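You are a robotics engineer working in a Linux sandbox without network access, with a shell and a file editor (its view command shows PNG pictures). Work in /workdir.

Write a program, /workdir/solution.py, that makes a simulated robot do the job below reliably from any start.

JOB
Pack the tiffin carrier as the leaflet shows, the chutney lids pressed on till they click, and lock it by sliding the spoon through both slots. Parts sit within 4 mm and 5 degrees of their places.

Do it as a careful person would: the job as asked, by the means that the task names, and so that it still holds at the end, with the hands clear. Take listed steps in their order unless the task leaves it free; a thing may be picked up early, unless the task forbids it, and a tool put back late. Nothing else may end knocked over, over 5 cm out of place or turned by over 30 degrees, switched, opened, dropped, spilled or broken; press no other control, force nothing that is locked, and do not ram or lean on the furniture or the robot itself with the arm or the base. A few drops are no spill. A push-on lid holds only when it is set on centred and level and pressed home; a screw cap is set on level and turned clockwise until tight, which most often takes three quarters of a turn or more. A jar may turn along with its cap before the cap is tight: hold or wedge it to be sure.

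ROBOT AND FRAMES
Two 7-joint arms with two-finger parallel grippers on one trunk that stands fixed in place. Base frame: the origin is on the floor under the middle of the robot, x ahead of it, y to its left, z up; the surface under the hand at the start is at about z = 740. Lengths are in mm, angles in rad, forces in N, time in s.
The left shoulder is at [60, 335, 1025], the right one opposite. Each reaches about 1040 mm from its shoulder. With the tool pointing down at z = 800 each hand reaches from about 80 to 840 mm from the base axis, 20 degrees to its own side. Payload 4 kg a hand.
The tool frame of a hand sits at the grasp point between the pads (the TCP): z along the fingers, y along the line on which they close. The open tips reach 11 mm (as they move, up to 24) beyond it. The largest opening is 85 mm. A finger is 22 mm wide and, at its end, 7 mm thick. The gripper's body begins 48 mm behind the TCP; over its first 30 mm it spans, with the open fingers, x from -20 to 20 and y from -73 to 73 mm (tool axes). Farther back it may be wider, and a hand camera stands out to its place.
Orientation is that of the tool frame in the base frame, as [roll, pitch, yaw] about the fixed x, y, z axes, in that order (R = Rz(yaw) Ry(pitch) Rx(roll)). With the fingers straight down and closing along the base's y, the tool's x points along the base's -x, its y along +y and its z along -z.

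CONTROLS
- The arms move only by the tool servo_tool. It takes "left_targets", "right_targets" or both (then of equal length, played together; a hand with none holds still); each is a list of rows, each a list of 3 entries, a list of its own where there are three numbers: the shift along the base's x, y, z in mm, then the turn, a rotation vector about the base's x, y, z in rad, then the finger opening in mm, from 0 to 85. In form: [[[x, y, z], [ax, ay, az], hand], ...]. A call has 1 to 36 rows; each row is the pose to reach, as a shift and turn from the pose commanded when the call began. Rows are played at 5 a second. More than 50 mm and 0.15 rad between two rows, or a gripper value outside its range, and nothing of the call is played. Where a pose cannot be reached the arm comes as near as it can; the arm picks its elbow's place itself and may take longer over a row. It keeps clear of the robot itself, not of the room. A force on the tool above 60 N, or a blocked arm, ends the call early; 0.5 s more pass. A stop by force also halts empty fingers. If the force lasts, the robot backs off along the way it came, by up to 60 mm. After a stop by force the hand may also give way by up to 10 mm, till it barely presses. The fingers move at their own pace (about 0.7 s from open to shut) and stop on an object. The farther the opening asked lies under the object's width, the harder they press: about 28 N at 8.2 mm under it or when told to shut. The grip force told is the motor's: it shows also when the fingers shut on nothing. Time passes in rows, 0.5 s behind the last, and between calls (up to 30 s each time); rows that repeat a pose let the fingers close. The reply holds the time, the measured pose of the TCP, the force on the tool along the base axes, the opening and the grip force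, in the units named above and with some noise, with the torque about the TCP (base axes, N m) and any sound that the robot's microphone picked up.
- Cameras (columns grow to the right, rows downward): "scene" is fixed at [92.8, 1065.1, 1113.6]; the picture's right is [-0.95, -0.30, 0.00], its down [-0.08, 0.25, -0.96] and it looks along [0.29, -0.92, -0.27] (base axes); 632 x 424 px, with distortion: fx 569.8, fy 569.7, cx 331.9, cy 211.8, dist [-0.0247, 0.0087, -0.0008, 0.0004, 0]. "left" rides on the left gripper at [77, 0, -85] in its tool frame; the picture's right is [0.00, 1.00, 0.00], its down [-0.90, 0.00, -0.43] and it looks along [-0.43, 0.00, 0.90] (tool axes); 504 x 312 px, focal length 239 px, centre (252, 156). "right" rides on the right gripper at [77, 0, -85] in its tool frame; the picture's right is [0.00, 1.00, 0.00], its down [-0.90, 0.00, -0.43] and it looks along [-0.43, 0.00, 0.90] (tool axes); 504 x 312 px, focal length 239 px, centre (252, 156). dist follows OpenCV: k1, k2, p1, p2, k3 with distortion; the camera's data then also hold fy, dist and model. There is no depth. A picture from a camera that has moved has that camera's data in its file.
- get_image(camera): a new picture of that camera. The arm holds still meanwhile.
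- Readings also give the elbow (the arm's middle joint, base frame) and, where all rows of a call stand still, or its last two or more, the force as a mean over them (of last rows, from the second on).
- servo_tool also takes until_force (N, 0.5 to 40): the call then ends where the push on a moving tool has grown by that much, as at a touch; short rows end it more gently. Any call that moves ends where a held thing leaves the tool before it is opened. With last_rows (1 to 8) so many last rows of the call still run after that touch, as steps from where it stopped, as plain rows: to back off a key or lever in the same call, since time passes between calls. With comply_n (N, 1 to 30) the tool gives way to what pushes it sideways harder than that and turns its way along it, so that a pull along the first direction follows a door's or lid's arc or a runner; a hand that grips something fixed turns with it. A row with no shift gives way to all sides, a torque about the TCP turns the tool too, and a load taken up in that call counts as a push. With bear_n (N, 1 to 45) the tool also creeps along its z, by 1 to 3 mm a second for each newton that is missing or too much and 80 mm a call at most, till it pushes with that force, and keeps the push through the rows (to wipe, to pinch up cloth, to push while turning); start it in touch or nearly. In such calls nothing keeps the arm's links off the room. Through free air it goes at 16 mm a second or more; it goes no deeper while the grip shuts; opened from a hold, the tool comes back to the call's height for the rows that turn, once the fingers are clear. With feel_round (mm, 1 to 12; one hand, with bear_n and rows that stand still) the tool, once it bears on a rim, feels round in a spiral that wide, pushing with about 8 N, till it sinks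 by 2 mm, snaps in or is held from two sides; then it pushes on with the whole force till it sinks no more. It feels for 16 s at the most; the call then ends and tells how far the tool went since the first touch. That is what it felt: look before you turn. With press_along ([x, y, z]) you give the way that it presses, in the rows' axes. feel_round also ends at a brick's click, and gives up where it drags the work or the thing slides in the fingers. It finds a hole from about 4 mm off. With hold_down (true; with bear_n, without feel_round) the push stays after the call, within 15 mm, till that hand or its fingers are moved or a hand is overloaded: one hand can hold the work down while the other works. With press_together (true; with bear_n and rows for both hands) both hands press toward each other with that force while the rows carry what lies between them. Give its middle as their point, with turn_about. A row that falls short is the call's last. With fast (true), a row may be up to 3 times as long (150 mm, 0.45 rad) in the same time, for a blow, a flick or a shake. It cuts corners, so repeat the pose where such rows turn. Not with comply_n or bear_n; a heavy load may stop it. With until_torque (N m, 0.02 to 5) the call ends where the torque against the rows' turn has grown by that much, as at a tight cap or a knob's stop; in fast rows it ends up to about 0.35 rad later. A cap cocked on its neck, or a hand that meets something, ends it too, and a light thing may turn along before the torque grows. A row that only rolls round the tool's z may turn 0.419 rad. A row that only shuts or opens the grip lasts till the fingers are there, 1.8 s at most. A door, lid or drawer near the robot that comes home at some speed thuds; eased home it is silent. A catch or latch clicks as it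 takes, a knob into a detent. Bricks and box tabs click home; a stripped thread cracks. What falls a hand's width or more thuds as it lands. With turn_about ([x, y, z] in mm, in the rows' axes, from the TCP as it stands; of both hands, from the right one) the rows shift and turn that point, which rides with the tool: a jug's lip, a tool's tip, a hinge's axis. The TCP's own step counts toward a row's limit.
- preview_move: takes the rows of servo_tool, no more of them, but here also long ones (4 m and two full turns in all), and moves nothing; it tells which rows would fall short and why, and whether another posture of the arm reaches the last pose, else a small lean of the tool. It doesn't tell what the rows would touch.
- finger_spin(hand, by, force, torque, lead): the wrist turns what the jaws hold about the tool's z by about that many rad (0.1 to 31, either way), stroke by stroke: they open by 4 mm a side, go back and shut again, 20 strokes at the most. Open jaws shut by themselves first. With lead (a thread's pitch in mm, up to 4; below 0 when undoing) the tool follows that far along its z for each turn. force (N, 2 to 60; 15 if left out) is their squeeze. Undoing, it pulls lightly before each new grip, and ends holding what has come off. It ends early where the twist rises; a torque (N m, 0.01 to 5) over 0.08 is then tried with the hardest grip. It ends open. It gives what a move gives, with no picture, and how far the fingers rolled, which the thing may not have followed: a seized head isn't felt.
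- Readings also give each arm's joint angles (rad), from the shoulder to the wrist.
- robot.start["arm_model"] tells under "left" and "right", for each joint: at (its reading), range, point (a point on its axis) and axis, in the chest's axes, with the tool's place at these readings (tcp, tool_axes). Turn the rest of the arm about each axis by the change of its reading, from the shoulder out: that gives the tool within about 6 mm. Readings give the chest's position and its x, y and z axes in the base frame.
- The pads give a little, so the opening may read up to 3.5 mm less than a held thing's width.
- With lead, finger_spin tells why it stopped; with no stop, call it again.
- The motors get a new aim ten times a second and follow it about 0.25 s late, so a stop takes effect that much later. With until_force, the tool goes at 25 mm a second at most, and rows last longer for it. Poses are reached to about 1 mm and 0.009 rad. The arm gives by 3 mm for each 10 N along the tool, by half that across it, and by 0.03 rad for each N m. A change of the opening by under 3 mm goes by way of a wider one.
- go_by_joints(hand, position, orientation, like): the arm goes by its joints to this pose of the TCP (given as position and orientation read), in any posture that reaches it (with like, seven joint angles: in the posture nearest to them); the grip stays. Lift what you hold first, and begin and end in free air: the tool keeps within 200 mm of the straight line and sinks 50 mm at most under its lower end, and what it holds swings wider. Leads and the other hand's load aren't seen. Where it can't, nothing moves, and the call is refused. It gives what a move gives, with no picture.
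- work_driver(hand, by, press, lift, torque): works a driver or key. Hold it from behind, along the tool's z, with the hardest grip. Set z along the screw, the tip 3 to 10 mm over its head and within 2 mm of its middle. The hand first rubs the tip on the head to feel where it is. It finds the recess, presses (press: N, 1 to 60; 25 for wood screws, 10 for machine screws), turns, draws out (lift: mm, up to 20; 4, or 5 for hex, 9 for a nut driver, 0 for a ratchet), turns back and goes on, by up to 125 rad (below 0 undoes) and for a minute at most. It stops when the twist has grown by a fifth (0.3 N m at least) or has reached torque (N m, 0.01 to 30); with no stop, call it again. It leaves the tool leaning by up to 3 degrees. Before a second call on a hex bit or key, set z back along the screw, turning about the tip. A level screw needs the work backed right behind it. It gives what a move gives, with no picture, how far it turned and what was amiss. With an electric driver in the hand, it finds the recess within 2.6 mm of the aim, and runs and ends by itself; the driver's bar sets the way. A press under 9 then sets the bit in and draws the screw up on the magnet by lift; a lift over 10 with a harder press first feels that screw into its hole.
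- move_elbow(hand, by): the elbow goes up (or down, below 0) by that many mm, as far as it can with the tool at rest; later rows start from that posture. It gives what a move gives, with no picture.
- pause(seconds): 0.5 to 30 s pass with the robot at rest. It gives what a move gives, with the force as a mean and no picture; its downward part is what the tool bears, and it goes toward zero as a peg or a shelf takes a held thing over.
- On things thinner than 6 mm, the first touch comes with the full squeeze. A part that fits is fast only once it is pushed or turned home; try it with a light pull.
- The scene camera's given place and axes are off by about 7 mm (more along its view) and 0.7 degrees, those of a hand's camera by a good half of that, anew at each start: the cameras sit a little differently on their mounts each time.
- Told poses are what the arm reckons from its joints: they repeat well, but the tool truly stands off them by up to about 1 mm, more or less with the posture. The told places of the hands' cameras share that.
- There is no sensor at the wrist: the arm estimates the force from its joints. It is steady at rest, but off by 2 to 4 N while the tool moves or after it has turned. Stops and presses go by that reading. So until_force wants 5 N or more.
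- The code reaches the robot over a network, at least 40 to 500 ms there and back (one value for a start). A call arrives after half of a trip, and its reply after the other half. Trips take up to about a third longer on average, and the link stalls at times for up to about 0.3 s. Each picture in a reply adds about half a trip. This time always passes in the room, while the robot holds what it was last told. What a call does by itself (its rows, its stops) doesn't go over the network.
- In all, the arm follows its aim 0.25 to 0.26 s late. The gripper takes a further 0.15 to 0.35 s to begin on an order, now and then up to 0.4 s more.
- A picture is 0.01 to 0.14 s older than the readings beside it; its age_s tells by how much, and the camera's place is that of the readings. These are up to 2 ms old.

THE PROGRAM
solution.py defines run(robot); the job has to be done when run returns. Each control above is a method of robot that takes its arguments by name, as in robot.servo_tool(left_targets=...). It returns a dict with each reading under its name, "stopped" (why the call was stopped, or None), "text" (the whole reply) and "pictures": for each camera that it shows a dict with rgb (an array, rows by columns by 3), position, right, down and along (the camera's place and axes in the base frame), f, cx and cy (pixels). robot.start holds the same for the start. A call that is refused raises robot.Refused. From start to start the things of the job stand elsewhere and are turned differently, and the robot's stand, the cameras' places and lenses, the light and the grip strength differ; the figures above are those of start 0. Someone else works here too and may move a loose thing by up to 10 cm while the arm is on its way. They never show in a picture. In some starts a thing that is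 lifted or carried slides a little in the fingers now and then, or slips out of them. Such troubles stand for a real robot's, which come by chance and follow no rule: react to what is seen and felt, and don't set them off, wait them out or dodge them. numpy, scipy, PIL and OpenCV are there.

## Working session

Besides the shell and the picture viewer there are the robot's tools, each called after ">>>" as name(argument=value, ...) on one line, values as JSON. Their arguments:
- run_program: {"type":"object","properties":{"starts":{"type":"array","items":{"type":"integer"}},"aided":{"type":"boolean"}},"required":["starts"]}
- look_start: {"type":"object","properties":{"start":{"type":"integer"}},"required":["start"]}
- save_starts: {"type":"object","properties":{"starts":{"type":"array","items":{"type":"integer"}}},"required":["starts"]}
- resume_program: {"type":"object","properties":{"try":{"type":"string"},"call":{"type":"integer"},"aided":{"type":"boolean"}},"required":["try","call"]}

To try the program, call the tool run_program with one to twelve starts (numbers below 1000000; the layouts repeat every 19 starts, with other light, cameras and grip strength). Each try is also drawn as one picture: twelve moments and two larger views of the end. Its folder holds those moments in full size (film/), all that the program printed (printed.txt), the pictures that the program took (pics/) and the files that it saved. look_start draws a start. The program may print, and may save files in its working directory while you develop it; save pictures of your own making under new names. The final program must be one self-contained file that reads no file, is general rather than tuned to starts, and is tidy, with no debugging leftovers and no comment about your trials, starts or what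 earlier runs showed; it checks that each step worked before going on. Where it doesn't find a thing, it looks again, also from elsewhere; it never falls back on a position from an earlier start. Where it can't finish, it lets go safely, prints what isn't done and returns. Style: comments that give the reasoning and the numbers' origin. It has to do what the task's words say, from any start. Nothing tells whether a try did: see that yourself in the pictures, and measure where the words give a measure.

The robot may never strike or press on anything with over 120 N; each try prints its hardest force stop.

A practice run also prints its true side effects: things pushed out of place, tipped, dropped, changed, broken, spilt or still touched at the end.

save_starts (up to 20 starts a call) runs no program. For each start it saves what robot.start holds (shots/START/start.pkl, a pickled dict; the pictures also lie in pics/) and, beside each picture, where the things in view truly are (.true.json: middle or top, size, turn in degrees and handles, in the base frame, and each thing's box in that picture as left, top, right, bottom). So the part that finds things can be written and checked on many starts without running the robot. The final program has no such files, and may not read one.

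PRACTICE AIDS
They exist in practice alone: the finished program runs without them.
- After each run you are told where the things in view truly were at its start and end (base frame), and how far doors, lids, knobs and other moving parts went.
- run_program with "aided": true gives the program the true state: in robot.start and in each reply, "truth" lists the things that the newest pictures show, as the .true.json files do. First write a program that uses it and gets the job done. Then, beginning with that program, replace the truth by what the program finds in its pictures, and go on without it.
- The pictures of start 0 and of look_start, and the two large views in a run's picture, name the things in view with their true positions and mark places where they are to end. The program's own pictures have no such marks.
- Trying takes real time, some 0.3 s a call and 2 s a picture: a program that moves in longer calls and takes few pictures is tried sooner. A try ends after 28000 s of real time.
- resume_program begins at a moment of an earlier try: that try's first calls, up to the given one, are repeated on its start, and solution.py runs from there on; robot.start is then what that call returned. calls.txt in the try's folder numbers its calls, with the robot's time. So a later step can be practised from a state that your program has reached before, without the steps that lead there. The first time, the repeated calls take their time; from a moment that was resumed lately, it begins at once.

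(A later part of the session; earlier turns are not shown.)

```bash
cd /workdir && cat dev/lib.py dev/t13.py dev/t24.py dev/t25.py dev/t26.py dev/x2.py dev/x3.py dev/resume.py dev/layouts.py | cut -c1-260; ls tmp | head -60; nproc
```

```text
import glob,pickle,sys,time,os
DBG={};PADW=3
for _f in sorted(glob.glob('/workdir/src/[a-y]_*.py')): exec(compile(open(_f).read(),_f,'exec'))
np.set_printoptions(precision=2,suppress=True,linewidth=200)
sys.path.insert(0,'/workdir/dev')
from montage import montage
def load(f,mount=None):
    d=pickle.load(open(f,'rb'));v=View(d,d['w'],mount or Pose(d['mp'],d['mR']));v.d=d;v.name=f.split('/')[-1][:-4];v.side=d['side'];return v
def loadall(pat): return [load(f) for f in sorted(glob.glob(pat))]
def overlay(v,sets,scale=3,box=None,gamma=1):
    im=cv2.resize(v.rgb[...,::-1],None,fx=scale,fy=scale,interpolation=cv2.INTER_CUBIC).clip(0,255)
    im=(255*(im/255)**gamma).astype(np.uint8).copy()
    cols=[(0,0,255),(0,255,0),(255,0,255),(0,255,255),(255,255,0),(255,0,0)]
    allp=[]
    for k,P in enumerate(sets):
        P=np.asarray(P,float)
        if P.ndim==3: P=P[:,0]
        uv=v.project(P) if P.shape[-1]==3 else P
        allp.append(uv.reshape(-1,2))
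        for u in uv.reshape(-1,2):
            if abs(u).max()<3000: cv2.circle(im,tuple((((u+.5)*scale-.5)*16).astype(int).tolist()),12,cols[k%6],-1,cv2.LINE_AA,4)
    if isinstance(box,str):
        a=np.concatenate(allp);lo=np.clip(a.min(0)-15,0,[490,300]);hi=np.clip(a.max(0)+15,lo+10,[504,312]);box=[*lo,*hi]
    if box is not None: b=(np.array(box)*scale).astype(int);im=im[b[1]:b[3],b[0]:b[2]]
    return im
def tiles(ims,cols,out,size=400,labels=None):
    o=[]
    w,h=(size,size) if np.isscalar(size) else size
    for k,im in enumerate(ims):
        s=min(w/im.shape[1],h/im.shape[0]);r=cv2.resize(im,None,fx=s,fy=s,interpolation=cv2.INTER_AREA if s<1 else cv2.INTER_CUBIC)[:h,:w]
        t=np.zeros((h,w,3),np.uint8);t[:r.shape[0],:r.shape[1]]=r
        if labels: cv2.putText(t,str(labels[k]),(2,12),0,.42,(0,255,255))
        o.append(t)
    while len(o)%cols:o.append(o[0]*0)
    cv2.imwrite(out,np.vstack([np.hstack(o[i:i+cols]) for i in range(0,len(o),cols)]))

def survey(s):
    C=pickle.load(open('/workdir/dev/cal7.pkl','rb'))
    return [load(f,Pose(*C[s,f.split('/')[-1][5]])) for f in sorted(glob.glob(f'/workdir/runs/007_start{s}/v*.pkl'))]
def truth(s):
    T=[]
    for v in survey(s)[::-1]:
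        for t in v.d['truth']:
            if not any(u['name']==t['name'] and apart(np.array(u['centre']),t['centre'])<15 for u in T): T.append(t)
    return T
def ortho(v,P,ra,rb,res,step=10,gamma=1,A=X,B=Y):
    a,b=np.meshgrid(np.arange(ra[0],ra[1]+1e-6,res),np.arange(rb[0],rb[1]+1e-6,res))
    im=sample(v.rgb,v.project(P@(a[...,None]*A+b[...,None]*B)),cv2.INTER_CUBIC)[...,::-1].clip(0,255)
    im=(255*(im/255)**gamma).astype(np.uint8).copy()
    if not step: return im
    ov=im.copy()
    xs=np.arange(np.ceil(ra[0]/step)*step,ra[1],step);ys=np.arange(np.ceil(rb[0]/step)*step,rb[1],step)
    for x in xs: u=int(round((x-ra[0])/res));cv2.line(ov,(u,0),(u,9999),(0,255,255),1)
    for y in ys: u=int(round((y-rb[0])/res));cv2.line(ov,(0,u),(9999,u),(0,255,255),1)
    im=cv2.addWeighted(im,.75,ov,.25,0)
    for x in xs: cv2.putText(im,'%g'%x,(int((x-ra[0])/res)+1,10),0,.33,(0,0,255))
    for y in ys: cv2.putText(im,'%g'%y,(0,int((y-rb[0])/res)-1),0,.33,(0,0,255))
    return im
def old(n,h='r',r=3):
    d=pickle.load(open(f'/workdir/runs/00{r}_start0/{n}.pkl','rb'));C=pickle.load(open('/workdir/dev/cal7.pkl','rb'))
    v=View(d,d['w'],Pose(*C[0,h]));v.d=d;return v
exec(open('/workdir/dev/lib.py').read())
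class FR:
    start={f'{s}_{k}':v for s in('left','right') for k,v in dict(orientation=[3.14,0,0],position=[0,0,0],grip_width=85,wrist_force=[0,0,0]).items()}
for s in('left','right'): FR.start[s+'_joint angles']=[0]*7
def parts_of(B): return [B.frame,*B.tins.values(),B.cover,B.spoon,*B.pakodas,*B.eggs,*B.pots.values(),*B.caps.values()]
NM={'frame':'frame','red tin':'red-b','yellow tin':'yellow-b','green tin':'green-b','tiffin lid':'tiffin lid','spoon':'spoon','pakoda':'pakoda','egg':'egg','red pot':'tomato','green pot':'mint'}
def packer(s):
    P=Packer(FR);B=P.bench;f=f'tmp/bench{s}b.pkl'
    if not os.path.exists(f):
        run=sorted(glob.glob(f'runs/0*_start{s}'))[-1];V=[load(g) for g in sorted(glob.glob(run+'/v*.pkl'))[:15]];st=V[-1].d['state']
        V=[v for v in V if 'overview' in v.name]
        for v in V: v.remount(Pose(*st['arms'][v.side=='right'][0]))
        B.fixed=st['fixed'][st['fixed'][:,2]>760].astype(float);t0=time.time();B.note_trays(V);B.note_all(V)
        T=[t for v in V for t in v.d['truth'] or []];o=[]
        for p in parts_of(B):
            if p.pose is None: o.append(p.name+' MISSING')
            elif p.name in NM and T:
                t=min([t for t in T if NM[p.name] in t['name']],key=lambda t:apart(p.pose.p,t['centre']))
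                o.append(f"{p.name[:3]} {apart(p.pose.p,t['centre']):.0f}/{wrap(p.pose.yaw/DEG-t['yaw'],360/min(p.turns,999)):.0f}")
                if p.name=='egg': p.pose=Pose.flat(p.pose.p,t['yaw']*DEG,t['tilt']*DEG)
        print(s,', '.join(o),round(time.time()-t0))
        pickle.dump(dict(parts=[(p.pose.p,p.pose.R) if p.pose else None for p in parts_of(B)],fixed=B.fixed,trays={k:(v.p,v.R) for k,v in B.trays.items()}),open(f,'wb'))
    d=pickle.load(open(f,'rb'))
    for p,q in zip(parts_of(B),d['parts']): p.pose=Pose(*q) if q else None
    B.fixed=d['fixed'];B.trays={k:Pose(*v) for k,v in d['trays'].items()}
    for a in P.hands.arms: a.pose=a.home
    B.frame.pose = facing(B.frame.pose, heading(P.hands.right.shoulder - B.frame.pose.p))
    return P
def ypr(h):
    return (Rotation.from_matrix(h.R@FINGERS_DOWN.T).as_euler('ZYX')*[1,-1,1]/DEG).round().astype(int)
if __name__=='__main__':
  only=os.environ.get('ONLY','')
  for s in map(int,sys.argv[1:]):
    P=packer(s);B=P.bench;H=P.hands
    for step,*arg in P.steps():
        if step==P.stack: parts,places=arg,[Pose((FRAME_FLOOR if B.top is B.frame else STACK_PITCH)*Z)]
        elif step==P.fill: parts,places=arg
        elif step==P.close_pot: parts,places=[B.caps[arg[0]]],[Pose(B.top.pose.inv@B.pots[arg[0]].pose.p+CAP_SEAT*Z)]
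        elif step==P.lock: parts,places=[B.spoon],[spoon_at(98)+(TABLE-B.top.pose.p[2])*Z]
        else: continue
        t0=time.time();parts=[p for p in parts if p in B.loose];part=parts[0]
        if not only or part.name in only:
            puts=P.ways_in(parts[0],parts[0].grips,places)
            part=min(parts,key=lambda part:best_transfer(part,part.pose,puts,B.obstacles(part)).cost)
            for it in range(3):
                try: plan,direct=plan_move(B,part,puts)
                except Trouble as e: print(s,e,round(time.time()-t0,1));break
                O=B.obstacles(part)
                if plan.cost>4 or not direct: print(s,part.name,plan.arm.side,'' if direct else 'RELAY',round(plan.cost,1),ypr(plan.take),'drop %.1f'%(plan.goal.p[2]-(B.top.pose@places[0]).p[2]),'clear %.1f %.1f'%tuple(clearance(p@plan.take,plan.grip.width+5,O
                part.pose=plan.goal
                if direct: break
            if part is B.spoon:
                H.arm=a=plan.arm;a.held=plan.take.inv;T=Threader(H);w=T.watcher
                w.set_grip=w.unwind=lambda *a:0
                w.follow=lambda path,sp:print('  watch',(B.frame.pose.inv@path[1]@MOUNT).p.round(),ypr(path[1]),w.posture(path[1]),'holder',a.posture(T.hand_at(98)),a.reaches(T.hand_at(-85)))
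                T.post_watch()
        part.pose=B.top.pose@places[0];B.note_packed(part)
        if part.turns==1 and part.tint and (not only or part.name in only):
            plan=best_transfer(part,part.pose,P.ways_in(part,part.nudges,places),B.obstacles(part))
            print('   nudge',round(plan.cost,1),plan.take and ypr(plan.take))
        if step==P.stack: B.top=part
exec(open('/workdir/dev/lib.py').read())
import re
B=Bench();N={p.name:p for p in B.loose}
_NM={'red tin':'red-b','yellow tin':'yellow-b','green tin':'green-b','tiffin lid':'tiffin lid','egg':'egg'}
for log in sorted(glob.glob('runs/01[01]_*/log.txt')):
    L=open(log).read().split('\n');d=os.path.dirname(log)
    for i,l in enumerate(L):
        m=re.search(r'PLAN (red tin|yellow tin|green tin|tiffin lid)',l)
        if not m: continue
        part=N[m.group(1)];j=max(k for k in range(i) if ' look v' in L[k]);v=load(d+'/'+L[j].split()[3]+'.pkl')
        t=[t for t in v.d['truth'] if _NM[part.name] in t['name']][0]
        g=Pose.flat([*t['centre'][:2],744],t['yaw']*DEG)
        p,s=part.sight([v],g,6,.1)
        q=p
        for _ in range(2): q,s2=part.refine([v],q,[3,3,8,.15,.15,.03])
        if t['tilt'] or q.tilt>1.5*DEG: print(d,part.name,t['tilt'],t['centre'][2],f'{s:.2f} {s2:.2f} tilt {q.tilt/DEG:.1f}',q@(Z*t['size'][2]/2)-t['centre'])
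exec(open('/workdir/dev/lib.py').read())
import re
B=Bench();egg=B.eggs[0]
for log in sorted(glob.glob('runs/01[1-9]_*/log.txt')):
    L=open(log).read().split('\n');d=os.path.dirname(log)
    for i,l in enumerate(L):
        if 'INSPECTED egg' not in l: continue
        V=[load(d+'/'+L[k].split()[3]+'.pkl') for k in [k for k in range(i) if ' look v' in L[k]][-2:]]
        c=V[0].on_plane(V[0].centre,765*Z);t=min([t for t in V[0].d['truth'] if 'egg' in t['name']],key=lambda t:apart(c,t['centre']))
        out=[]
        for flip in (0,np.pi):
            for dip in (2,20):
                g=Pose.flat([*t['centre'][:2],765],t['yaw']*DEG+flip,dip*DEG)
                p,s=egg.sight(V[:1],g,4,.1);q=search_edges([V[1].tinted(egg.tint)],egg.model,p,6,2)[0];q,s2=egg.refine([V[1].tinted(egg.tint)],q,[3,3,3,1e-3,1e-3,1e-3])
                def res(v,P):
                    v=v.tinted(egg.tint);P=fit_edges([v],egg.model,P,[3,3,8,1e-3,1e-3,1e-3]);px,n=v.outline(P@egg.model(P.inv@v.camera.p));g,w=v.find_edges(px,n,2);return (np.minimum(abs(g),1.5)*w).sum()/w.sum()
                out.append(f'{s:.3f}+{s2:.3f} r{res(V[0],p):.2f}+{res(V[1],q):.2f} y{wrap(p.yaw-g.yaw)/DEG:.1f}')
        print(d[5:],t['tilt'],' | '.join(out))
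exec(open('/workdir/dev/lib.py').read())
import re
B=Bench();N={p.name:p for p in B.loose}
_NM={'red tin':'red-b','yellow tin':'yellow-b','green tin':'green-b'}
S=[]
for log in sorted(glob.glob('runs/01[01]_*/log.txt')):
    L=open(log).read().split('\n');d=os.path.dirname(log)
    for i,l in enumerate(L):
        m=re.search(r'PLAN (red tin|yellow tin|green tin)',l)
        if not m: continue
        part=N[m.group(1)]
        for kind,j in enumerate((max(k for k in range(i) if ' look v' in L[k]),min([k for k in range(i,len(L)) if ' look v' in L[k]],default=None))):
            if j is None: continue
            v=load(d+'/'+L[j].split()[3]+'.pkl')
            t=[t for t in v.d['truth'] if _NM[part.name] in t['name']]
            if not t or t[0]['tilt']: continue
            t=t[0];g=Pose.flat([*t['centre'][:2],744],t['yaw']*DEG)
            S.append((kind,m.group(1).split()[0],v,g))
print(len(S))
def model(c,zr,r0,r1,zl,zd):
    f=fittings_model(c);out=[ring(r0,zr,5),ring(r1,zr,5),lug_edges(zl)]
    return lambda eye: np.concatenate(out+[f(eye)+zd*Z])
def ev(*a):
    r={}
    for kind,c,v,g in S:
        m=model(c,*a);p=search_edges([v],m,g,3,1.5)[0];p=fit_edges([v],m,p,[4,4,.01,1e-4,1e-4,.03])
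        r.setdefault((kind,c),[]).append(search_edges([v],m,p,0,1,blur=.6)[1])
    print(a,{k:round(float(np.mean(x)),3) for k,x in sorted(r.items())}.values())
for a in [(55,67.5,66,49,-2.5),(55,67.7,66.2,49,-2.5),(55.5,67.5,66,49,-2.5),(56,67.3,65.8,49,-2.5),(55,67.5,66,48,-2.5),(55,67.5,66,50,-2.5),(55,67.5,66,49,-1.5),(55,67.5,66,49,-3.5),(55,67.5,66,49,-1),(54.5,67.7,66.2,49,-3)]: ev(*a)
_steps0=Packer.steps
def _steps(self):
    S=_steps0(self);k=_layout(self.bench);_log('LAYOUT',k)
    return [S[i] for i in {0:(0,1),1:(0,2,3,4,8),2:(0,2,4,5,6,7,8)}[k%3]]
Packer.steps=_steps
def _tp(part):
    T=[t for t in _S['truth'] if _NM.get(part.name,'?') in t['name']]
    t=min(T,key=lambda t:apart(part.pose.p,t['centre']));return Pose.flat(np.array(t['centre'])-12*Z,t['yaw']*DEG),t['tilt']
def _d(a,b):
    m=a.inv@b;return f"({m.p[0]:.1f},{m.p[1]:.1f},{m.p[2]:.1f} {m.yaw/DEG:.0f}d)"
def _drops(P):
    H,B=P.hands,P.bench;rng=np.random.default_rng(1)
    def ease(p):
        return min((max(crowding(a,p.pose@pinch(7*Z,30,4.5,y+dy,pt).hand,45.,B.obstacles(p),70) for pt in(-.37,.37) for dy in(-.5,.5))+abs(apart(p.pose.p,a.shoulder)-430)/100,y,k) for k,a in enumerate(H.arms) for y in(0,np.pi))
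    part=min(B.pakodas,key=ease);H.inspect(part);_,side,k=ease(part);arm=H.arms[k];H.use(arm);yaw0=part.pose.yaw
    for c,pitch in [(7,0),(10,0),(12,0),(14,0),(6,21),(8.5,21),(11,21),(6,-21),(8.5,-21),(11,-21)]*2:
        if _S['t']>850: break
        try:
            part.failed_grips=[];aside=6*np.sign(pitch);e=c+5*abs(np.sin(pitch*DEG));w=30*np.sqrt(1-(e/24.5)**2)
            g=pinch((c+3)*Z,w,3,side,pitch*DEG,aside=aside)
            H.take(part,Plan(0,arm,g,g.hand,None));t0,_=_tp(part);w0=arm.opening;f0=arm.reply[arm.side+'_gripper_force']
            arm.take_in(P.robot.pause(seconds=6));arm.move(part.pose@g.hand+(18-c)*Z,60);arm.look();t1,tilt=_tp(part);w1=arm.opening
            H.let_go();v=arm.look();t2,tilt2=_tp(part)
            _log('DROP',c,pitch,'w',round(w,1),w0,w1,f0,'held',_d(t0+(18-c)*Z,t1),tilt,'land',_d(t1+(c-18)*Z,t2),tilt2)
            part.pose=part.sight([v],t2,4,0)[0];part.pose=Pose(part.pose.p,t2.R)
            if c in(7,10,12,8.5):
                off=np.array([rng.uniform(-4,4),rng.uniform(-4,4),0]);dy=-np.sign(wrap(t2.yaw-yaw0)+1e-3)*rng.uniform(3,10)*DEG;sq=rng.choice([6,10])
                g=pinch(21*Z,19,3,side,pitch*DEG,aside=8*np.sign(pitch));arm.set_grip(26);arm.feel_to(part.pose@g.hand);arm.set_grip(19-sq);w1=arm.opening;F=arm.force[2]
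                arm.feel_to(part.pose@Pose.flat(off,dy)@g.hand);arm.set_grip(34);arm.move(arm.pose+45*Z);v=arm.look();t3,_=_tp(part)
                _log('NUDGE',pitch,sq,w1,F,'want',_d(Pose(),Pose.flat(off,dy)),'got',_d(t2,t3));part.pose=t3
        except Trouble as e:
            _log('DROP',c,pitch,e);arm.load=None;arm.set_grip(50);arm.move(arm.pose+50*Z);arm.look();part.pose,tilt=_tp(part)
            if tilt>10: break
    H.park()
_steps0=Packer.steps
def _steps(self):
    S=_steps0(self);B=self.bench;k=_layout(B);_log('LAYOUT',k)
    if k in (3,6,7,9): return [(_drops,self)]
    out=[]
    for a,b in zip(S,S[1:]+[0]):
        if a[0] in (self.stack,self.lock,self.push_home): out.append(a)
        if a[0]==self.fill and a[1] is B.eggs and k in (1,2,5,8): out+=[a,b]
    return out
Packer.steps=_steps
_clear0=Hands.get_clear
def _clear(self):
    if _S['t']>900: raise RuntimeError('time')
    _clear0(self)
Hands.get_clear=_clear
# usage: resume.py view.pkl extra.py...   builds solution.py with that look's state embedded as _D
import sys,pickle,base64,zlib,subprocess
d=pickle.load(open(sys.argv[1],'rb'))['state']
open('/workdir/tmp/state.py','w').write("import base64 as _b64, zlib as _zl\n_D=_pk.loads(_zl.decompress(_b64.b64decode(%r)))\n_S['calls']=_D['calls']\n"%base64.b64encode(zlib.compress(pickle.dumps(d))))
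subprocess.run(['/workdir/dev/build.sh','/workdir/tmp/state.py',*sys.argv[2:]])
print('call',d['calls'])
_LAY=np.array([[383.0, 121.0, 9.0], [488.0, 157.0, -94.0], [459.0, 270.0, -90.0], [513.0, 226.0, -101.0], [420.0, 116.0, -91.0], [573.0, 219.0, -94.0], [558.0, 176.0, -95.0], [463.0, 228.0, -90.0], [505.0, 52.0, -90.0], [406.0, 211.0, -96.0], [491.0, 220.0, 11
def _layout(B): return int(apart(_LAY,B.frame.pose.p).argmin())
a.png
b.png
bench0.pkl
bench0b.pkl
bench1b.pkl
bench21.pkl
bench24.pkl
bench24b.pkl
bench25.pkl
bench27.pkl
bench27b.pkl
bench29.pkl
bench29b.pkl
bench31.pkl
bench35.pkl
bench3b.pkl
bench4b.pkl
e.py
m1.png
m2.png
o2
pak.pkl
pakV30.pkl
pakV36.pkl
pakV42.pkl
pakV60.pkl
s3.png
s4.png
s5.png
src_010
src_011
state.py
2
```

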